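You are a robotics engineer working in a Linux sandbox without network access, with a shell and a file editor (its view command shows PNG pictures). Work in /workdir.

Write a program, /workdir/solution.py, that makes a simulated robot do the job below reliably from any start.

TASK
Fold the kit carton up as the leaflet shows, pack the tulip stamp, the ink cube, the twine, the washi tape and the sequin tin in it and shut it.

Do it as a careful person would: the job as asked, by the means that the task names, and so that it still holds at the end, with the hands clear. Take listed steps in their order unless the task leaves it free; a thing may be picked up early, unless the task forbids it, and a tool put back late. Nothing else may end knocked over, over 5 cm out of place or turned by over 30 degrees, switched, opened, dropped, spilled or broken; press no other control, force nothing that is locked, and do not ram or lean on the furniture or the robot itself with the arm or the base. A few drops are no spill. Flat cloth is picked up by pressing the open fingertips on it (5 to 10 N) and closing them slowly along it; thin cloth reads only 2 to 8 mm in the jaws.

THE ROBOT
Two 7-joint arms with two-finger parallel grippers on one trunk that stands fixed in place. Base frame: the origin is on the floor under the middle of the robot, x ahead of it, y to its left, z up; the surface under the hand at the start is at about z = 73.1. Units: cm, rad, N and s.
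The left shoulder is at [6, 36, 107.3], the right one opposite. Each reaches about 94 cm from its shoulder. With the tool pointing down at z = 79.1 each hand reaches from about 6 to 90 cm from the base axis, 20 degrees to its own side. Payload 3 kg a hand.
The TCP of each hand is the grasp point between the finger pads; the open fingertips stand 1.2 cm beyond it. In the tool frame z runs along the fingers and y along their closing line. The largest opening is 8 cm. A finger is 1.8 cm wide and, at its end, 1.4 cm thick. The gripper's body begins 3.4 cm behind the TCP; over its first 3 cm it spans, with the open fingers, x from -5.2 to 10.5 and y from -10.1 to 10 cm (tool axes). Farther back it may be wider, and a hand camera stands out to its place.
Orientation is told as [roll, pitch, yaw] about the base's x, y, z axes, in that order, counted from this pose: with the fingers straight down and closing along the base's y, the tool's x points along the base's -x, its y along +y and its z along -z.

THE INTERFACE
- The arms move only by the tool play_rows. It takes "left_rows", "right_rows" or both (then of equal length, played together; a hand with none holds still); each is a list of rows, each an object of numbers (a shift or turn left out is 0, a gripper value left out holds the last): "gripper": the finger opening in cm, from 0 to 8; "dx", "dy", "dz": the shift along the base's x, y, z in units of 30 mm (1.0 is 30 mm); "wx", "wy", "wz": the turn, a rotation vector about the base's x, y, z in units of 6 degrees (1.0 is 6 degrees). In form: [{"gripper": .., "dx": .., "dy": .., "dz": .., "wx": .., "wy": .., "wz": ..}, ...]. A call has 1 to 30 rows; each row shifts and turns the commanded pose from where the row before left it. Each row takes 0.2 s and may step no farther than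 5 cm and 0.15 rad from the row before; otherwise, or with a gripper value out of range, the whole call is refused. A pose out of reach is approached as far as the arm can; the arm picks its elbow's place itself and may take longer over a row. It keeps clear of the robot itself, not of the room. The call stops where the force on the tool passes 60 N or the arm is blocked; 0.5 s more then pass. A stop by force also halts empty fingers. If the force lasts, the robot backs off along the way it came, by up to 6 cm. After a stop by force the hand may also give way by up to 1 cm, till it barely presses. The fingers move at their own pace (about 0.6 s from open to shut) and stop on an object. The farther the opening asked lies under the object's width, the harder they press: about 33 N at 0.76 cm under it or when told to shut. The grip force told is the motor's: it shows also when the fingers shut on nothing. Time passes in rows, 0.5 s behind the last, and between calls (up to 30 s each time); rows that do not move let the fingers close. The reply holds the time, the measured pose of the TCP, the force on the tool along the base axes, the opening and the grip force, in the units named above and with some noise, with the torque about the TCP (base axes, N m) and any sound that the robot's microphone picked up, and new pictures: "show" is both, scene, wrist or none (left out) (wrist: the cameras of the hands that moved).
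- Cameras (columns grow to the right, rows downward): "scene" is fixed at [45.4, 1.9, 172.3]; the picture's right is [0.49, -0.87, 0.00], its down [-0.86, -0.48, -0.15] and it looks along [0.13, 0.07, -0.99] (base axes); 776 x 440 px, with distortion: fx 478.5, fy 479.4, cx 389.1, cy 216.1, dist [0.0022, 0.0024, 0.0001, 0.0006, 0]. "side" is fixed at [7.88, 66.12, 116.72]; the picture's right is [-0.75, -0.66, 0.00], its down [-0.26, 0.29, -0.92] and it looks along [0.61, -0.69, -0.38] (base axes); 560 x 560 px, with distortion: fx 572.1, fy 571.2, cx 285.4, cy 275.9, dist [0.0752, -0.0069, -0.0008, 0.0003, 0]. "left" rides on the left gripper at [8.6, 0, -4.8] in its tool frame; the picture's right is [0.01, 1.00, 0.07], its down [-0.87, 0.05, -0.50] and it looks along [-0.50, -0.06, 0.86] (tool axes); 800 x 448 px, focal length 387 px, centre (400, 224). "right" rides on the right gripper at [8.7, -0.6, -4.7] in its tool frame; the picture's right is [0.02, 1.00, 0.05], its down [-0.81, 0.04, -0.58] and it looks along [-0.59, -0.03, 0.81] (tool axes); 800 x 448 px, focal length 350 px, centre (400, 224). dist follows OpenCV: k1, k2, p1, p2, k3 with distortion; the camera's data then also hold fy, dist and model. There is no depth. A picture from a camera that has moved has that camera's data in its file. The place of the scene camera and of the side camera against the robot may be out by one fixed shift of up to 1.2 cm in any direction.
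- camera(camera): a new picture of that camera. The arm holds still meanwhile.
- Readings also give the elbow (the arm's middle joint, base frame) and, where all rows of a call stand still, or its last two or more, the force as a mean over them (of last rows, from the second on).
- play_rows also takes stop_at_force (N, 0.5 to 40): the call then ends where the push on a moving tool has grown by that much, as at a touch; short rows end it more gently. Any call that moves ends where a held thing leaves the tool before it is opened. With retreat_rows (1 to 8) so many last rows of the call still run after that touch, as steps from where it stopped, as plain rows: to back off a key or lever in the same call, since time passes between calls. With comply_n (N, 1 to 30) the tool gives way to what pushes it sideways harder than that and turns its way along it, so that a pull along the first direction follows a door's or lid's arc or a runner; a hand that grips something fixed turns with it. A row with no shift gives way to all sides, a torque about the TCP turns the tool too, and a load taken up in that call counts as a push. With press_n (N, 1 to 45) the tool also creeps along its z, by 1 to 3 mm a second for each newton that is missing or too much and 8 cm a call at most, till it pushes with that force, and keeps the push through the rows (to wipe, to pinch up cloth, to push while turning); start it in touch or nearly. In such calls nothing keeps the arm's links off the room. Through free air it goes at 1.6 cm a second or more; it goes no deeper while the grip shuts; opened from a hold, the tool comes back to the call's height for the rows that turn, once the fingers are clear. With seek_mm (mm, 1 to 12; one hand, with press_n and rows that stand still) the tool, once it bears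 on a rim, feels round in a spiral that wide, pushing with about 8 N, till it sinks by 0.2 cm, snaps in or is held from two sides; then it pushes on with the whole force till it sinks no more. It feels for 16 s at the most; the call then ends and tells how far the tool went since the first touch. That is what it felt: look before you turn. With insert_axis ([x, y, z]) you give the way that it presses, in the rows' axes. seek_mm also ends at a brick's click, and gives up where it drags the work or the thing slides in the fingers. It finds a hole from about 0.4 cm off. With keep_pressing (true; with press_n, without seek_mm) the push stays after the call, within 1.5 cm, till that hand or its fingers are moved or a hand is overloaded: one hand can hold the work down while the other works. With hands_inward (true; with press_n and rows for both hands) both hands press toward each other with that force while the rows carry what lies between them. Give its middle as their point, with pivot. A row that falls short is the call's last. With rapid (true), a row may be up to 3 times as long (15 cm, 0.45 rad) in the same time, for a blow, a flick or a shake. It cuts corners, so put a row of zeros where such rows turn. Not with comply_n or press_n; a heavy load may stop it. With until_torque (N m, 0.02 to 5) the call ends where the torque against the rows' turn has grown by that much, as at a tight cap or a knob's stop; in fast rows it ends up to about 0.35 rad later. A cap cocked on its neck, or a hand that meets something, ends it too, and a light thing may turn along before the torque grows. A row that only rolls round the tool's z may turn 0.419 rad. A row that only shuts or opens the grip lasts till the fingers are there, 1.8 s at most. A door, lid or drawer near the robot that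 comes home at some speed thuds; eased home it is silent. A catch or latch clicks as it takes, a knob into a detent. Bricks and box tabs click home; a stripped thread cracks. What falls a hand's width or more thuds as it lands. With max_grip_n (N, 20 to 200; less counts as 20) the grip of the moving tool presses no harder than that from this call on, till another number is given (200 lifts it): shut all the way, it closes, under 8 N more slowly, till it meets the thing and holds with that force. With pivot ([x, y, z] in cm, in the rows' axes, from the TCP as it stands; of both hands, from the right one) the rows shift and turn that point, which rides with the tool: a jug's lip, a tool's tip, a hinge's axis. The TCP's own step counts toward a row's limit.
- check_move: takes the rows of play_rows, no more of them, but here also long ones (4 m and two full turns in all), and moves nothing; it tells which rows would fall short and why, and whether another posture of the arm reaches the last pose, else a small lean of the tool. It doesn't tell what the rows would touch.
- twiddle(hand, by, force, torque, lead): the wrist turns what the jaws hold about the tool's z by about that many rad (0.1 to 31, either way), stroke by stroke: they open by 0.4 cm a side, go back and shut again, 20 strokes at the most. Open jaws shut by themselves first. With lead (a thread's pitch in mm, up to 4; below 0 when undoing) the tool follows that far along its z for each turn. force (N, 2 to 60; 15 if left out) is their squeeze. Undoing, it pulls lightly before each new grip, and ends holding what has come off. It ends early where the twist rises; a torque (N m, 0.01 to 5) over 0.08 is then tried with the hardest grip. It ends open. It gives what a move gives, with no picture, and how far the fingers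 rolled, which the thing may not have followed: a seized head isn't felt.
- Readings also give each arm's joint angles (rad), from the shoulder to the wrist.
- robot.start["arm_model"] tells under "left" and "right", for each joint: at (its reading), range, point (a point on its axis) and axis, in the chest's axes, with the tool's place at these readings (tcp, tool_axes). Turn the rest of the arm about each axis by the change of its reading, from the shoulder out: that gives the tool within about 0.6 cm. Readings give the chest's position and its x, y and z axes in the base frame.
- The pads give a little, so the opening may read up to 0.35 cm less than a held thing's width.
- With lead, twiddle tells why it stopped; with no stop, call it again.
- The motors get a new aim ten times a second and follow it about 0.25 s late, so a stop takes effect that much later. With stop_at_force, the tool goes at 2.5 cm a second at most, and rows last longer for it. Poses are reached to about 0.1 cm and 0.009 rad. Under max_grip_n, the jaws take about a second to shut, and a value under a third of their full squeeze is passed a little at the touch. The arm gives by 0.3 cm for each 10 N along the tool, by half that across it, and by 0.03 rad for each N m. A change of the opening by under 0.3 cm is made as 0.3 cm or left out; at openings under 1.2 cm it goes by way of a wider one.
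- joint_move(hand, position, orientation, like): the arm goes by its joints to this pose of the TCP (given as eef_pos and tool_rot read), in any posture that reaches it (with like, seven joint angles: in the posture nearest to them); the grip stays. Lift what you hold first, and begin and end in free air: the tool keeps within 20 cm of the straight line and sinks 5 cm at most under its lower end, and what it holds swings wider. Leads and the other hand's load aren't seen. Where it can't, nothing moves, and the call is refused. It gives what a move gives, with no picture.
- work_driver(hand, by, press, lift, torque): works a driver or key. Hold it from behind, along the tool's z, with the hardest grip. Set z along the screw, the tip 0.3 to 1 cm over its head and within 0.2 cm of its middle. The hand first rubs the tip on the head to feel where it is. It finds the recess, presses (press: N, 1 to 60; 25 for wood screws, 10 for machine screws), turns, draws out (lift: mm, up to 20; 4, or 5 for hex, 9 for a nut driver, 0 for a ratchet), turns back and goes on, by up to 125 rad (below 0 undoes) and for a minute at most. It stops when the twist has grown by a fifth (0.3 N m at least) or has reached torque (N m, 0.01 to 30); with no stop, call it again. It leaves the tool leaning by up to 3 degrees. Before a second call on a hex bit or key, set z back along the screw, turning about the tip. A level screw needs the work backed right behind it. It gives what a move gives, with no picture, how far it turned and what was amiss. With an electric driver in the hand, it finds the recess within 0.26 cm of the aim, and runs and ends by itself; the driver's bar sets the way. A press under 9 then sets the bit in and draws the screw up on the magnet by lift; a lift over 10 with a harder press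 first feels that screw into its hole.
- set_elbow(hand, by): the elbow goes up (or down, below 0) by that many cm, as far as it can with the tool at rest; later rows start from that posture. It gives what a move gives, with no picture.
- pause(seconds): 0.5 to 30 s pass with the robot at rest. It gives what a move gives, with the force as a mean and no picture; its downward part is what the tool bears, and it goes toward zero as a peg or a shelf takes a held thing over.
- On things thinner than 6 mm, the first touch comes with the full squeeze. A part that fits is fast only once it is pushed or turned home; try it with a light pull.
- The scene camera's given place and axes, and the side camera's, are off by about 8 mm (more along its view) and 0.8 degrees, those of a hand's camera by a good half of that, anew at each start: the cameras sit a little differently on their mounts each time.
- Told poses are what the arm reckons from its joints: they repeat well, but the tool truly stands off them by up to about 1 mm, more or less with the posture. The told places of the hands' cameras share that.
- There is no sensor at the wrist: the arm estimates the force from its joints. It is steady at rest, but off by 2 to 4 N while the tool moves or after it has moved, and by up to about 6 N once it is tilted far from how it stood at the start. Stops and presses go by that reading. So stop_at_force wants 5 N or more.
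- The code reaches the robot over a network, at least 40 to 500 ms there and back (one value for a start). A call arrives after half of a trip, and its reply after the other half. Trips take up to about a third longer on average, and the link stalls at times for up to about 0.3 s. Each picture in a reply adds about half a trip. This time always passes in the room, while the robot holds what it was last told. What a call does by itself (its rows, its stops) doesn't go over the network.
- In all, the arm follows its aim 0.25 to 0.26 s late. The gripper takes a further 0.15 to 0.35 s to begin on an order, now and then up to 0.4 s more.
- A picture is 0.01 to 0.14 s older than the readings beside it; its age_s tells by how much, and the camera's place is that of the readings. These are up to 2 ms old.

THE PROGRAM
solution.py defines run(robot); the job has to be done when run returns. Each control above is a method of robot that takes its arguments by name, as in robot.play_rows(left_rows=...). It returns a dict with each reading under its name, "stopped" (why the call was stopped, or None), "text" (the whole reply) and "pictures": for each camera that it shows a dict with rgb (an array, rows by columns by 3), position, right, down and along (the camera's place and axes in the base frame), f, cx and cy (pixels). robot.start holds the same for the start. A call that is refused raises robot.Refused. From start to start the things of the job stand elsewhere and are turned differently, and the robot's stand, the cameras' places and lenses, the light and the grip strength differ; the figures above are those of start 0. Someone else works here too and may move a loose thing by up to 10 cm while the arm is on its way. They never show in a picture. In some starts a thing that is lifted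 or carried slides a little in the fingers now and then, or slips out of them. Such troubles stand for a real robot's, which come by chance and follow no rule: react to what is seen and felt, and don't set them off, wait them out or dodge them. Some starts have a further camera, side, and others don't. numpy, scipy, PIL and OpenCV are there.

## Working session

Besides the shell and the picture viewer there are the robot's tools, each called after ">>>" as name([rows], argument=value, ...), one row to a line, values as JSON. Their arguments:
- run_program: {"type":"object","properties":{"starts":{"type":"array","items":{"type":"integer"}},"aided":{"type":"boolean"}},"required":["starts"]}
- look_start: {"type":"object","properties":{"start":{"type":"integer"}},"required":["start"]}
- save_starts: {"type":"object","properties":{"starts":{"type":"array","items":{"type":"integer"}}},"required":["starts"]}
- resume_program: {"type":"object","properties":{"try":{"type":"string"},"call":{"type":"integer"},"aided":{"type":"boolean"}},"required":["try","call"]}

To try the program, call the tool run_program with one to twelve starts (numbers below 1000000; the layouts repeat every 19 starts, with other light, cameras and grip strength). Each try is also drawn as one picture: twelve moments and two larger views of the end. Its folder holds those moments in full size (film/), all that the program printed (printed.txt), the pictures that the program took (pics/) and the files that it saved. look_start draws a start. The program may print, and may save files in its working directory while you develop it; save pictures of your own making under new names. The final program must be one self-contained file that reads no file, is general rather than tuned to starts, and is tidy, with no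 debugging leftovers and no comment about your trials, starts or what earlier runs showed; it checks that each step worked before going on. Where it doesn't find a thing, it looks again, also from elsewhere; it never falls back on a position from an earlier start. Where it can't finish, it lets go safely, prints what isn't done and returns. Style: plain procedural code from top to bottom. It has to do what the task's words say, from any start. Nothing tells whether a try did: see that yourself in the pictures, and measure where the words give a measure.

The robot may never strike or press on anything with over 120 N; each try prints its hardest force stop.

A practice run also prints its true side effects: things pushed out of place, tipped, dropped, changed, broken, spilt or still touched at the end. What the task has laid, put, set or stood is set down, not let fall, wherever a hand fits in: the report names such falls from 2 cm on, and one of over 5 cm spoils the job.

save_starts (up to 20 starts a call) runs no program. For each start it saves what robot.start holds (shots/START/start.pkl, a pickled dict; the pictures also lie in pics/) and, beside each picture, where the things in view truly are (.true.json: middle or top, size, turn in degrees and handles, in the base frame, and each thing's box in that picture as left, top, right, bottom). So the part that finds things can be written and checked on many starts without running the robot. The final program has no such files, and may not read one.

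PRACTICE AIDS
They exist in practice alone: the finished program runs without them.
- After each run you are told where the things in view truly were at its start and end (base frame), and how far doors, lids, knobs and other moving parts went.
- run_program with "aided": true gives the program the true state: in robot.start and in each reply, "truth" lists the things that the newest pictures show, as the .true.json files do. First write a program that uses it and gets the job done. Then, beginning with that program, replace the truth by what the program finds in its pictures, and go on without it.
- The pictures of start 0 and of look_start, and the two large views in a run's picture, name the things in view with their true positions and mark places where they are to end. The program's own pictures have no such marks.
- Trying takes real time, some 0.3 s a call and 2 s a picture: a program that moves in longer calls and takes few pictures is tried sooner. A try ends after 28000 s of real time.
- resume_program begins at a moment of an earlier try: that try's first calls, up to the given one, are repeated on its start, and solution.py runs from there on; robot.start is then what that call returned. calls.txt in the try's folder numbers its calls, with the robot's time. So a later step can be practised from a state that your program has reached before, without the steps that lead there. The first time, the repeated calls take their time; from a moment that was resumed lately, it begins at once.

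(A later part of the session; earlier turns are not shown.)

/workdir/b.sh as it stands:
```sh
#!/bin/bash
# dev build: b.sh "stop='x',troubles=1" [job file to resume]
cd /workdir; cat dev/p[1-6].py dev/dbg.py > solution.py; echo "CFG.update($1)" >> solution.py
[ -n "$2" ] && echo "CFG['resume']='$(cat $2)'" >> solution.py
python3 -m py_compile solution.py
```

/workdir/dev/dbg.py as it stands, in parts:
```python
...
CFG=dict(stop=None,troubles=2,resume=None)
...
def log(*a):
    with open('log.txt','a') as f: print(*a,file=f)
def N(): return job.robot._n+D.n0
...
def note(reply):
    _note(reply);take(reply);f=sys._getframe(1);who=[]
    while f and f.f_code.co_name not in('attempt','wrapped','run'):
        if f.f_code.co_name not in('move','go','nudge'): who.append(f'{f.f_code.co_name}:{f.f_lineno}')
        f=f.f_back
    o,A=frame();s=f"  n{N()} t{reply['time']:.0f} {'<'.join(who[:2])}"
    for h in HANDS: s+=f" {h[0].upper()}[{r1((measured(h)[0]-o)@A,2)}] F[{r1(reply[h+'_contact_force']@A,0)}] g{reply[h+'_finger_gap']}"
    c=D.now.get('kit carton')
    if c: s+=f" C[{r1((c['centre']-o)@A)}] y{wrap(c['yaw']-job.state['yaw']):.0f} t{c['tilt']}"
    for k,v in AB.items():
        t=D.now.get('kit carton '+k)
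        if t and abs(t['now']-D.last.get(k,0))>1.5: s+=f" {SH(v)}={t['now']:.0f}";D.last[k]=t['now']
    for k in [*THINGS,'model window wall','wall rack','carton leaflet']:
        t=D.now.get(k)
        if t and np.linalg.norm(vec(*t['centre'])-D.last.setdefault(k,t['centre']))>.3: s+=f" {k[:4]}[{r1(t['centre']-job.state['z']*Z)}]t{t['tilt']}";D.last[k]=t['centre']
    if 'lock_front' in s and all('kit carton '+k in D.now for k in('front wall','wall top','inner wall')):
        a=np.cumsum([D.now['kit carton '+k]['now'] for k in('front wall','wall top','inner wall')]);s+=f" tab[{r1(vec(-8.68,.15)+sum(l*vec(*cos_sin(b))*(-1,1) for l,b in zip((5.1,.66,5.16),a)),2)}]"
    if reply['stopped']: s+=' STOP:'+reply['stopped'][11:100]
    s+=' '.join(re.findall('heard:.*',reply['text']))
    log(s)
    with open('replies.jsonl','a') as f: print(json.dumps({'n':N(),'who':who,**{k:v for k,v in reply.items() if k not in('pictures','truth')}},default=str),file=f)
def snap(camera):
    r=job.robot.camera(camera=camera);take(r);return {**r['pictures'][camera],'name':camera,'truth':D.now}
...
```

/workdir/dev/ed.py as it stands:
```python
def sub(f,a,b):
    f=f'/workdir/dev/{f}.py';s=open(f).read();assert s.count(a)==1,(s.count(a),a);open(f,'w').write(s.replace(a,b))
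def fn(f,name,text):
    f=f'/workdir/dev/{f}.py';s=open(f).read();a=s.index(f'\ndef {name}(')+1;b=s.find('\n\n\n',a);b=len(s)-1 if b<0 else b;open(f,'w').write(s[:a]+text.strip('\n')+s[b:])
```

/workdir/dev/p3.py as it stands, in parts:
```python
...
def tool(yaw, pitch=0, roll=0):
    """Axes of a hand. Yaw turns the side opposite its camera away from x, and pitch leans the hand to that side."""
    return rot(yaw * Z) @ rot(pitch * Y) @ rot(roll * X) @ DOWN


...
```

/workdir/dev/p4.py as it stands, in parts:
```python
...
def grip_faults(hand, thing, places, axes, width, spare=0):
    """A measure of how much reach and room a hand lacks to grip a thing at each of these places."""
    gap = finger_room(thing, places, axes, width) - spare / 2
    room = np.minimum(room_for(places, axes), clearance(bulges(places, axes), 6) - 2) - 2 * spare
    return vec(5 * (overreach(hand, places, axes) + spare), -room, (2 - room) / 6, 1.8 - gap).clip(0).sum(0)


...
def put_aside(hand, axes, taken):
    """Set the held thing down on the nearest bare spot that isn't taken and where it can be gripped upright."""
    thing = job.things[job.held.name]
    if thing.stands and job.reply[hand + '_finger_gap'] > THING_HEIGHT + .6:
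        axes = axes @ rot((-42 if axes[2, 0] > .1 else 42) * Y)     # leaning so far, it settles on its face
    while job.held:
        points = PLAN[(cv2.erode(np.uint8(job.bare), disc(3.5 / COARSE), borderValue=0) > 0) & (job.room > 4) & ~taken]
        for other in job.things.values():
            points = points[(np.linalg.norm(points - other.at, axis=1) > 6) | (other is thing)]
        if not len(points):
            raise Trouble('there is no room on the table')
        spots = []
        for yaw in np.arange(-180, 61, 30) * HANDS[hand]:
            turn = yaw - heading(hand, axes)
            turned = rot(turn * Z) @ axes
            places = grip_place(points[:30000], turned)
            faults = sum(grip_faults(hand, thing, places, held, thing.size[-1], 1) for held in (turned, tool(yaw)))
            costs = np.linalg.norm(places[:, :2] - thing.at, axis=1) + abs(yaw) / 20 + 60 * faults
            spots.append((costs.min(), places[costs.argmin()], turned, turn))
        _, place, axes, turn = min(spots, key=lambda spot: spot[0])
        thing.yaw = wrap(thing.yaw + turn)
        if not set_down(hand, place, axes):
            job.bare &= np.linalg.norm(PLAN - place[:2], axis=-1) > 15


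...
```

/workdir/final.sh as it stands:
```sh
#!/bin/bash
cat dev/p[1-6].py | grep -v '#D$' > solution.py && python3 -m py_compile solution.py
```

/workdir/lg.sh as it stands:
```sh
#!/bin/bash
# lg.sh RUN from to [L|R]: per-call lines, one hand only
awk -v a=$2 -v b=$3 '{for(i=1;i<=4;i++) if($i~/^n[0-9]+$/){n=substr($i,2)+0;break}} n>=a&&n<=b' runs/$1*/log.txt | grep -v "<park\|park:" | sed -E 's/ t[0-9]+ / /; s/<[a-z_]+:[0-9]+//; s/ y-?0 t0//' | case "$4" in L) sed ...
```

```bash
cd /workdir && ./lg.sh 090 90 150 L | cut -c1-220
```

```text
STEP 1 lay_out n95 at 60.89,-8.34,349.97,72.79
look n97 keep_track seen157 err[-0.04,0.15] y-0.1
found n97 ['sequin tin'] left yaw0 lean0
  n98 travel:563 L[2.59,25.24,32.07] F[0,-0,-0] g7.97 C[0.0,-0.2,0.2]
  n101 travel:563 L[-31.11,55.74,33.06] F[-1,1,1] g7.97 C[0.0,-0.2,0.2]
  n105 travel:563 L[14.03,10.12,13.19] F[-1,1,2] g7.97 C[0.0,-0.2,0.2]
found n106 sequin tin left yaw-15 lean18 sequ:0.47/1.26
  n107 lift:535 L[14.03,10.20,21.83] F[-1,0,-1] g7.97 C[0.0,-0.2,0.2]
  n109 travel:563 L[2.58,25.21,32.09] F[0,-0,-0] g7.97 C[0.0,-0.2,0.2]
  n112 travel:563 L[-31.16,55.73,33.04] F[0,0,-0] g7.97 C[0.0,-0.2,0.2]
  n116 travel:563 L[14.02,10.18,13.18] F[0,-0,1] g7.97 C[0.0,-0.2,0.2]
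found n117 sequin tin left yaw-15 lean18 sequ:0.46/1.26
  n118 lift:535 L[13.99,10.17,21.85] F[-1,0,1] g7.97 C[0.0,-0.2,0.2]
  n120 travel:563 L[2.57,25.17,32.13] F[-1,-1,1] g7.97 C[0.0,-0.2,0.2]
  n123 travel:563 L[-31.08,55.75,33.09] F[-1,1,0] g7.97 C[0.0,-0.2,0.2]
  n127 travel:563 L[-31.09,55.76,33.09] F[-1,1,1] g7.97 C[0.0,-0.2,0.2]
found n128 sequin tin right yaw8 lean18 sequ:0.74/0.78
  n129 lift:535 L[-31.09,55.76,33.09] F[-1,1,1] g7.97 C[0.0,-0.2,0.2]
  n130 travel:563 L[-31.09,55.76,33.09] F[-1,1,1] g7.97 C[0.0,-0.2,0.2]
  n131 pick_up:776 L[-31.09,55.76,33.09] F[-1,1,1] g7.97 C[0.0,-0.2,0.2]
  n132 pick_up:778 L[-31.09,55.76,33.09] F[-0,1,1] g7.97 C[0.0,-0.2,0.2] sequ[79.6,-1.4,2.3]t89
  n133 lift:535 L[-31.09,55.76,33.09] F[-0,0,1] g7.97 C[0.0,-0.2,0.2] sequ[79.6,-1.4,16.4]t89
  n134 travel:563 L[-31.09,55.77,33.09] F[-0,1,0] g7.97 C[0.0,-0.2,0.2] sequ[78.5,-16.2,8.5]t89
  n135 set_down:806 L[-31.09,55.76,33.09] F[-0,1,0] g7.97 C[0.0,-0.2,0.2] sequ[78.5,-16.1,3.1]t89
  n136 set_down:809 L[-31.09,55.76,33.09] F[-0,1,-0] g7.97 C[0.0,-0.2,0.2] sequ[78.6,-16.1,2.3]t89 STOP:row 9 (right hand): the force on the tool changed by as much as was asked; the command
  n137 release:790 L[-31.09,55.76,33.09] F[-0,0,-0] g7.97 C[0.0,-0.2,0.2] sequ[78.9,-16.1,2.2]t86
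  n138 release:791 L[-31.09,55.76,33.09] F[-0,0,-0] g7.97 C[0.0,-0.2,0.2]
  n139 release:792 L[-31.09,55.76,33.09] F[-0,0,-0] g7.97 C[0.0,-0.2,0.2]
  n140 release:795 L[-31.09,55.76,33.09] F[-0,0,-0] g7.97 C[0.0,-0.2,0.2] STOP:row 4 (right hand): the force on the tool changed by as much as was asked; the commanded 
  n141 release:800 L[-31.09,55.76,33.09] F[-0,0,-0] g7.97 C[0.0,-0.2,0.2]
  n142 lift:535 L[-31.09,55.77,33.09] F[-0,-0,-1] g7.97 C[0.0,-0.2,0.2]
  n143 lift:535 L[-31.09,55.75,33.09] F[-0,-0,-1] g7.97 C[0.0,-0.2,0.2]
look n147 keep_track seen157 err[-0.04,0.17] y-0.0
  n148 travel:563 L[-31.05,55.76,33.09] F[-0,0,0] g7.97 C[0.0,-0.2,0.2]
found n149 twine right yaw0 lean0 twin:0.83/0.20 sequ:0.77/0.18
  n150 travel:563 L[-31.05,55.76,33.09] F[0,0,0] g7.97 C[0.0,-0.2,0.2]
```

```bash
cd /workdir && ./lg.sh 090 126 215 R | cut -c1-200 | sed 's/C\[[^]]*\]//' | grep -v -E "lift:535|release:79[0-2]"; grep found runs/090_start319/log.txt | cut -c1-120 | tail -22
```

```text
  n127 travel:563 R[14.03,8.88,13.40] F[1,-1,0] g8.0 
found n128 sequin tin right yaw8 lean18 sequ:0.74/0.78
  n130 travel:563 R[18.06,10.50,6.01] F[1,-0,-1] g4.4 
  n131 pick_up:776 R[18.04,10.52,2.01] F[2,0,2] g4.4 
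  n132 pick_up:778 R[18.03,10.51,1.99] F[2,0,2] g1.89  sequ[79.6,-1.4,2.3]t89
  n134 travel:563 R[19.45,-3.87,8.22] F[1,-1,-1] g1.89  sequ[78.5,-16.2,8.5]t89
  n135 set_down:806 R[19.44,-3.87,2.82] F[3,1,0] g1.89  sequ[78.5,-16.1,3.1]t89
  n136 set_down:809 R[19.47,-3.86,1.97] F[1,-0,3] g1.89  sequ[78.6,-16.1,2.3]t89 STOP:row 9 (right hand): the force on the tool changed by as much as was asked; the commanded 
  n140 release:795 R[19.44,-3.87,3.75] F[2,1,1] g1.89  STOP:row 4 (right hand): the force on the tool changed by as much as was asked; the commanded 
  n141 release:800 R[19.44,-3.86,3.75] F[2,1,0] g2.88 
look n147 keep_track seen157 err[-0.04,0.17] y-0.0
  n148 travel:563 R[16.62,-9.14,13.95] F[1,-1,0] g7.97 
found n149 twine right yaw0 lean0 twin:0.83/0.20 sequ:0.77/0.18
  n150 travel:563 R[16.53,-9.01,5.96] F[1,-1,-0] g6.17 
  n151 pick_up:776 R[16.54,-9.03,2.04] F[-0,0,1] g6.17 
  n152 pick_up:778 R[16.53,-9.03,2.03] F[-1,0,1] g3.72 
  n154 travel:563 R[19.65,-10.40,8.19] F[-0,0,2] g3.72  twin[78.5,-22.1,7.2]t0
  n155 set_down:806 R[19.62,-10.42,2.79] F[0,-0,2] g3.72  twin[78.5,-22.1,1.8]t0
  n156 set_down:809 R[19.66,-10.41,2.03] F[-1,-1,2] g3.72  twin[78.5,-22.1,1.0]t0 STOP:row 9 (right hand): the force on the tool changed by as much as was asked; the commanded
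  n160 release:800 R[19.62,-10.39,3.81] F[0,1,1] g4.68 
look n165 keep_track seen157 err[-0.04,0.16] y-0.0
  n166 travel:563 R[19.56,-3.75,14.00] F[0,1,-0] g7.97 
found n167 sequin tin right yaw45 lean0 twin:0.94/0.25 sequ:0.86/0.47
  n168 travel:563 R[19.32,-3.88,5.97] F[-0,-0,0] g4.19 
  n169 pick_up:776 R[19.28,-3.93,2.02] F[2,1,0] g4.19 
  n170 pick_up:778 R[19.27,-3.94,2.01] F[2,1,0] g1.89  sequ[78.9,-15.8,2.2]t90
  n172 travel:563 R[19.59,-3.80,8.21] F[1,-1,1] g1.89  sequ[79.3,-15.9,8.4]t90
  n173 set_down:806 R[19.58,-3.74,2.88] F[2,1,0] g1.89  sequ[79.3,-15.8,3.1]t90
  n174 set_down:809 R[19.64,-3.72,2.04] F[1,1,1] g1.89  sequ[79.4,-15.8,2.2]t90 STOP:row 10 (right hand): the force on the tool changed by as much as was asked; the commanded
  n178 release:795 R[19.57,-3.70,3.79] F[-1,-0,1] g1.83  STOP:row 5 (right hand): the force on the tool changed by as much as was asked; the commanded 
  n179 release:800 R[19.57,-3.70,3.80] F[-0,-0,1] g2.94 
look n185 keep_track seen157 err[-0.04,0.16] y-0.0
  n186 travel:563 R[19.63,-3.82,13.98] F[-0,1,1] g8.0 
found n187 sequin tin right yaw60 lean0 twin:0.65/0.45 sequ:0.85/0.28
  n188 travel:563 R[19.70,-4.07,6.04] F[0,1,-0] g4.4 
  n189 pick_up:776 R[19.69,-4.05,2.05] F[-0,-0,1] g4.4 
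  n190 pick_up:778 R[19.69,-4.06,2.05] F[-0,-0,1] g1.89 
  n192 travel:563 R[19.66,-3.84,8.23] F[1,1,1] g1.89  sequ[79.5,-15.7,8.4]t89
  n193 set_down:806 R[19.58,-3.82,2.85] F[-0,1,1] g1.89  sequ[79.5,-15.7,3.0]t89
  n194 set_down:809 R[19.62,-3.80,2.00] F[-1,0,1] g1.89  sequ[79.5,-15.7,2.2]t89 STOP:row 10 (right hand): the force on the tool changed by as much as was asked; the commanded
  n198 release:795 R[19.59,-3.85,3.82] F[1,2,1] g1.86  STOP:row 5 (right hand): the force on the tool changed by as much as was asked; the commanded 
  n199 release:800 R[19.59,-3.85,3.83] F[1,2,1] g2.85 
look n204 keep_track seen157 err[-0.04,0.16] y-0.0
  n205 travel:563 R[19.59,-3.85,13.96] F[-0,1,1] g8.0 
found n206 sequin tin right yaw60 lean0 twin:0.63/0.45 sequ:0.87/0.51
  n207 travel:563 R[19.80,-3.57,5.96] F[-0,-0,0] g4.19 
  n208 pick_up:776 R[19.79,-3.59,2.00] F[1,0,1] g4.19 
  n209 pick_up:778 R[19.80,-3.60,2.01] F[1,0,1] g1.89 
  n211 travel:563 R[19.61,-3.81,8.23] F[-1,1,1] g1.89  sequ[79.3,-15.9,8.4]t90
  n212 set_down:806 R[19.59,-3.86,2.89] F[1,0,0] g1.89  sequ[79.3,-16.0,3.1]t90
  n213 set_down:809 R[19.63,-3.76,2.02] F[0,0,1] g1.89  sequ[79.4,-15.9,2.2]t90 STOP:row 10 (right hand): the force on the tool changed by as much as was asked; the commanded
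found n167 sequin tin right yaw45 lean0 twin:0.94/0.25 sequ:0.86/0.47
found n187 sequin tin right yaw60 lean0 twin:0.65/0.45 sequ:0.85/0.28
found n206 sequin tin right yaw60 lean0 twin:0.63/0.45 sequ:0.87/0.51
found n225 sequin tin right yaw60 lean0 twin:0.72/0.40 sequ:0.86/0.34
found n244 sequin tin right yaw60 lean0 twin:0.65/0.45 sequ:0.86/0.28
found n263 sequin tin right yaw60 lean0 twin:0.59/0.55 sequ:0.86/0.29
found n282 sequin tin right yaw60 lean0 twin:0.65/0.45 sequ:0.86/0.45
found n301 sequin tin right yaw60 lean0 twin:0.64/0.45 sequ:0.86/0.32
found n320 sequin tin right yaw60 lean0 twin:0.57/0.55 sequ:0.87/0.27
found n339 sequin tin right yaw60 lean0 twin:0.63/0.45 sequ:0.87/0.50
found n361 sequin tin right yaw60 lean0 twin:0.60/0.55 sequ:0.85/0.53
found n380 sequin tin right yaw60 lean0 twin:0.58/0.55 sequ:0.86/0.36
found n399 sequin tin right yaw60 lean0 twin:0.83/0.21 sequ:0.86/0.38
found n418 sequin tin right yaw60 lean0 twin:0.82/0.21 sequ:0.86/0.51
found n437 sequin tin right yaw60 lean0 twin:0.83/0.21 sequ:0.87/0.47
found n456 sequin tin right yaw60 lean0 twin:0.83/0.21 sequ:0.86/0.47
found n475 sequin tin right yaw60 lean0 twin:0.82/0.21 sequ:0.86/0.53
found n494 sequin tin right yaw60 lean0 twin:0.83/0.21 sequ:0.87/0.61
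found n513 sequin tin right yaw60 lean0 twin:0.82/0.21 sequ:0.86/0.40
found n532 sequin tin right yaw60 lean0 twin:0.83/0.21 sequ:0.86/0.36
found n551 sequin tin right yaw60 lean0 twin:0.83/0.21 sequ:0.86/0.38
found n570 sequin tin right yaw60 lean0 twin:0.82/0.21 sequ:0.86/0.43
```

```bash
cd /workdir/dev && python3 - <<'E'
from ed import *
sub('p4','''            faults = sum(grip_faults(hand, thing, places, held, thing.size[-1], 1) for held in (turned, tool(yaw)))
''','''            later = [tool(yaw - 90), tool(yaw + 90)] if thing.stands else [tool(yaw)]
            faults = sum(grip_faults(hand, thing, places, held, thing.size[-1], 1) for held in (turned, *later))
''')
s=open('dbg.py').read()
s=s.replace("    log(s)\n    with open('replies.jsonl'","    log(s)\n    if N()>CFG.get('calls',9999): raise Halt\n    with open('replies.jsonl'")
open('dbg.py','w').write(s)
E
cd .. && ./b.sh "stop='raise_sides',troubles=2,calls=215" runs/089_start319/job01_95.b64
```

```text
(no output)
```

>>> resume_program(try="089_start319", call=94, aided=true)

```text
start 319: the program ran to its end; ended at 773 s after 123 calls; force stops 0; side effects: none; picture: runs/091_start319/film.png
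truly, at the start (base frame, cm): kit carton middle [60.9, -8.4, 73.0], turned -10.0 degrees; tulip stamp middle [73.7, 23.8, 74.1], turned 10.0 degrees; kit carton inside top [60.9, -8.3, 73.1], turned -10.0 degrees; ink cube middle [72.1, 16.2, 74.1], turned 84.0 degrees; twine middle [75.7, -20.3, 73.8], turned -6.0 degrees; washi tape middle [80.2, 3.7, 73.7], turned -167.0 degrees; sequin tin middle [80.4, -3.1, 73.8], turned 9.0 degrees; kit carton lid flap middle [66.6, 23.2, 73.0], turned to -0.0 degrees (shut 90.0, open 0.0); kit carton left front ear middle [48.4, -17.6, 73.0], turned to -0.0 degrees (shut 90.0, open 0.0); kit carton lid middle [64.8, 13.1, 73.0], turned to 0.0 degrees (shut 90.0, open 0.0); kit carton left lid wing middle [55.3, 15.2, 73.0], turned to 0.0 degrees (shut 90.0, open 0.0); model tulip middle [56.4, -39.0, 76.4], turned -94.0 degrees; kit carton inner wall middle [57.9, -25.1, 73.0], turned to 0.0 degrees (shut 90.0, open 0.0); kit carton wall top middle [58.4, -22.3, 73.0], turned to 0.0 degrees (shut 90.0, open 0.0); kit carton front wall middle [58.9, -19.5, 73.0], turned to -0.0 degrees (shut 90.0, open 0.0); kit carton right lid wing middle [74.4, 11.7, 73.0], turned to 0.0 degrees (shut 90.0, open 0.0)
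truly, at the end (base frame, cm): kit carton middle [54.2, 3.8, 73.0], turned 3.0 degrees; tulip stamp middle [74.1, 31.5, 73.8], turned 2.0 degrees; kit carton inside top [54.2, 3.9, 73.1], turned 3.0 degrees; ink cube middle [79.4, 38.0, 73.8], turned 60.0 degrees; twine middle [79.4, -16.4, 73.8], turned 54.0 degrees; washi tape middle [77.5, 47.0, 73.7], turned -167.0 degrees; sequin tin middle [77.4, -22.8, 73.8], turned 86.0 degrees; model tulip middle [56.4, -39.0, 76.4], turned -94.0 degrees; model desk top middle [53.3, -53.1, 73.3], turned -102.0 degrees; model drawer unit middle [62.3, -46.9, 75.9], turned -66.0 degrees; kit carton lid flap middle [52.4, 35.9, 73.0], turned to 0.0 degrees (shut 90.0, open 0.0); model book chest middle [52.2, -74.3, 74.4], turned -101.0 degrees; model window wall middle [67.0, -34.5, 79.1], turned -4.0 degrees; model clock wall middle [70.0, -40.1, 79.1], turned -4.0 degrees; kit carton left lid wing middle [43.3, 25.4, 73.0], turned to 0.0 degrees (shut 90.0, open 0.0); wall rack middle [64.4, -36.7, 74.2], turned -94.0 degrees
truly, parts that move: kit carton lid flap turns from 90 (shut) to 0 (open) degrees: -0 at the start, -0 to -0 on the way, 0 at the end; kit carton left front ear turns from 90 (shut) to 0 (open) degrees: -0 at the start, -0 to 0.2 on the way, 0.2 at the end; kit carton lid turns from 90 (shut) to 0 (open) degrees: 0 at the start, 0 to 0 on the way, 0 at the end; kit carton left lid wing turns from 90 (shut) to 0 (open) degrees: 0 at the start, 0 to 0 on the way, 0 at the end; kit carton inner wall turns from 90 (shut) to 0 (open) degrees: 0 at the start, 0 to 0 on the way, -0 at the end; kit carton wall top turns from 90 (shut) to 0 (open) degrees: 0 at the start, 0 to 0 on the way, 0 at the end; kit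 carton front wall turns from 90 (shut) to 0 (open) degrees: -0 at the start, -0 to -0 on the way, 0 at the end; kit carton right lid wing turns from 90 (shut) to 0 (open) degrees: 0 at the start, 0 to 0 on the way, -0 at the end
```

```bash
cd /workdir && ./lg.sh 091 126 220 R | cut -c1-200 | sed 's/C\[[^]]*\]//' | grep -v -E "lift:535"
```

```text
  n127 travel:563 R[14.03,8.85,13.39] F[0,-1,-1] g8.0 
found n128 sequin tin right yaw8 lean18 sequ:0.72/0.78
  n130 travel:563 R[18.08,10.52,5.95] F[2,-1,-0] g4.4 
  n131 pick_up:776 R[18.04,10.48,1.98] F[2,1,1] g4.4 
  n132 pick_up:778 R[18.05,10.48,1.99] F[2,1,1] g1.89 
  n134 travel:563 R[23.65,-10.42,8.23] F[1,-1,0] g1.89  sequ[82.2,-22.5,7.6]t90
  n135 set_down:806 R[23.71,-10.40,2.87] F[-1,-1,2] g1.89  sequ[82.3,-22.5,2.2]t90
  n136 set_down:809 R[23.70,-10.37,2.87] F[-1,-1,2] g1.89  STOP:row 4 (right hand): the force on the tool changed by as much as was asked; the commanded 
  n137 release:790 R[23.73,-10.39,2.97] F[-0,0,1] g2.88 
  n138 release:791 R[23.73,-10.44,4.63] F[1,-1,-1] g2.88 
  n139 release:792 R[23.73,-10.43,4.63] F[1,-1,-1] g1.8 
  n140 release:795 R[23.73,-10.42,4.63] F[1,-1,-0] g1.8  STOP:row 5 (right hand): the force on the tool changed by as much as was asked; the commanded 
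  n141 release:800 R[23.73,-10.42,4.63] F[1,-1,-1] g2.91 
look n147 keep_track seen158 err[-0.03,0.16] y-0.1
found n147 ['sequin tin'] left yaw0 lean0
  n148 travel:563 R[-12.94,-46.66,33.19] F[2,1,-1] g8.0 
  n151 travel:563 R[10.87,-8.13,32.41] F[1,0,1] g8.0 
  n155 travel:563 R[16.60,-9.08,14.01] F[0,0,-0] g8.0 
found n156 twine right yaw0 lean0 twin:0.83/0.20 sequ:0.87/14.55
  n157 travel:563 R[16.56,-8.99,6.01] F[-2,-1,1] g6.2 
  n158 pick_up:776 R[16.54,-9.00,2.00] F[1,1,0] g6.2 
  n159 pick_up:778 R[16.54,-9.00,2.01] F[1,1,0] g3.72 
  n161 travel:563 R[19.71,-4.71,8.21] F[2,-1,-0] g3.72  twin[79.5,-16.5,7.2]t0
  n162 set_down:806 R[19.63,-4.68,2.86] F[-1,-0,1] g3.72  twin[79.5,-16.4,1.8]t0
  n163 set_down:809 R[19.73,-4.64,2.04] F[-0,-1,0] g3.72  twin[79.6,-16.4,1.0]t0 STOP:row 11 (right hand): the force on the tool changed by as much as was asked; the commanded
  n164 release:790 R[19.70,-4.72,2.14] F[0,0,-1] g4.71 
  n165 release:791 R[19.62,-4.75,3.82] F[-2,1,-0] g4.71 
  n166 release:792 R[19.62,-4.74,3.82] F[-2,1,-0] g0.09 
  n167 release:800 R[19.62,-4.75,3.82] F[-2,1,-0] g4.68 
look n173 keep_track seen158 err[-0.04,0.16] y-0.0
  n174 travel:563 R[23.73,-10.71,13.97] F[1,4,0] g7.97 
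found n175 sequin tin right yaw-68 lean0 sequ:0.86/0.50
  n177 travel:563 R[23.51,-10.76,5.96] F[-0,-0,-1] g6.39 
  n178 pick_up:776 R[23.51,-10.76,2.00] F[0,0,2] g6.39 
  n179 pick_up:778 R[23.51,-10.76,2.01] F[0,0,3] g4.53  sequ[82.4,-22.9,2.2]t86
  n181 travel:563 R[20.26,-11.84,7.99] F[0,1,1] g4.53  sequ[78.6,-23.3,7.9]t127
  n182 set_down:806 R[20.28,-11.85,2.61] F[0,0,-2] g4.53  sequ[78.6,-23.3,2.6]t127
  n183 set_down:809 R[20.33,-11.82,2.36] F[1,-0,-0] g4.53  sequ[78.6,-23.3,2.3]t127 STOP:row 6 (right hand): the force on the tool changed by as much as was asked; the command
  n184 release:790 R[20.31,-11.85,2.46] F[1,-1,-1] g5.55  sequ[77.4,-22.8,1.0]t180
  n185 release:791 R[20.26,-11.88,4.14] F[-1,-0,-0] g5.55 
  n186 release:792 R[20.26,-11.87,4.15] F[-1,-0,0] g0.0 
  n187 release:800 R[20.26,-11.87,4.15] F[-1,-0,-0] g5.55 
look n192 keep_track seen159 err[-0.04,0.16] y-0.0
found n192 ['sequin tin'] left yaw0 lean0
  n193 travel:563 R[-13.02,-46.71,33.23] F[1,-0,1] g8.0 
  n196 travel:563 R[10.85,-8.22,32.44] F[1,0,-1] g8.0 
  n200 travel:563 R[-13.04,-46.71,33.24] F[-0,0,1] g8.0 
  n201 travel:563 R[-10.06,-15.86,15.37] F[2,-1,1] g0.0 
look n203 lay_out seen116 err[0.04,0.12] y-0.5
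  n204 lay_out:984 R[-10.05,-15.81,2.34] F[0,-0,1] g0.0  y1 t0
  n205 lay_out:985 R[-9.57,-15.30,1.33] F[-2,-2,1] g0.0  y1 t0
  n206 lay_out:986 R[-14.12,-9.04,1.35] F[0,-0,-0] g0.0  y11 t0
  n207 lay_out:986 R[-15.81,-6.57,1.36] F[1,0,1] g0.0  y14 t0
  n208 lay_out:989 R[-10.00,-15.77,15.35] F[1,1,-1] g0.0  y1 t0
look n210 lay_out seen115 err[-0.00,0.00] y-0.1
look n216 keep_track seen150 err[-0.06,0.04] y0.4
look n218 keep_track seen150 err[-0.06,0.04] y0.4
STEP 2 raise_sides n218 at 54.14,3.84,363.39,72.79
```

```bash
cd /workdir && ./final.sh && awk 'length>120' solution.py; wc -l solution.py; python3 -m pyflakes solution.py 2>&1 | head; grep -n "debug" solution.py; mkdir -p dev/bak092 && cp dev/p[1-6].py dev/bak092/
```

```text
1510 solution.py
python3.13: No module named pyflakes
```

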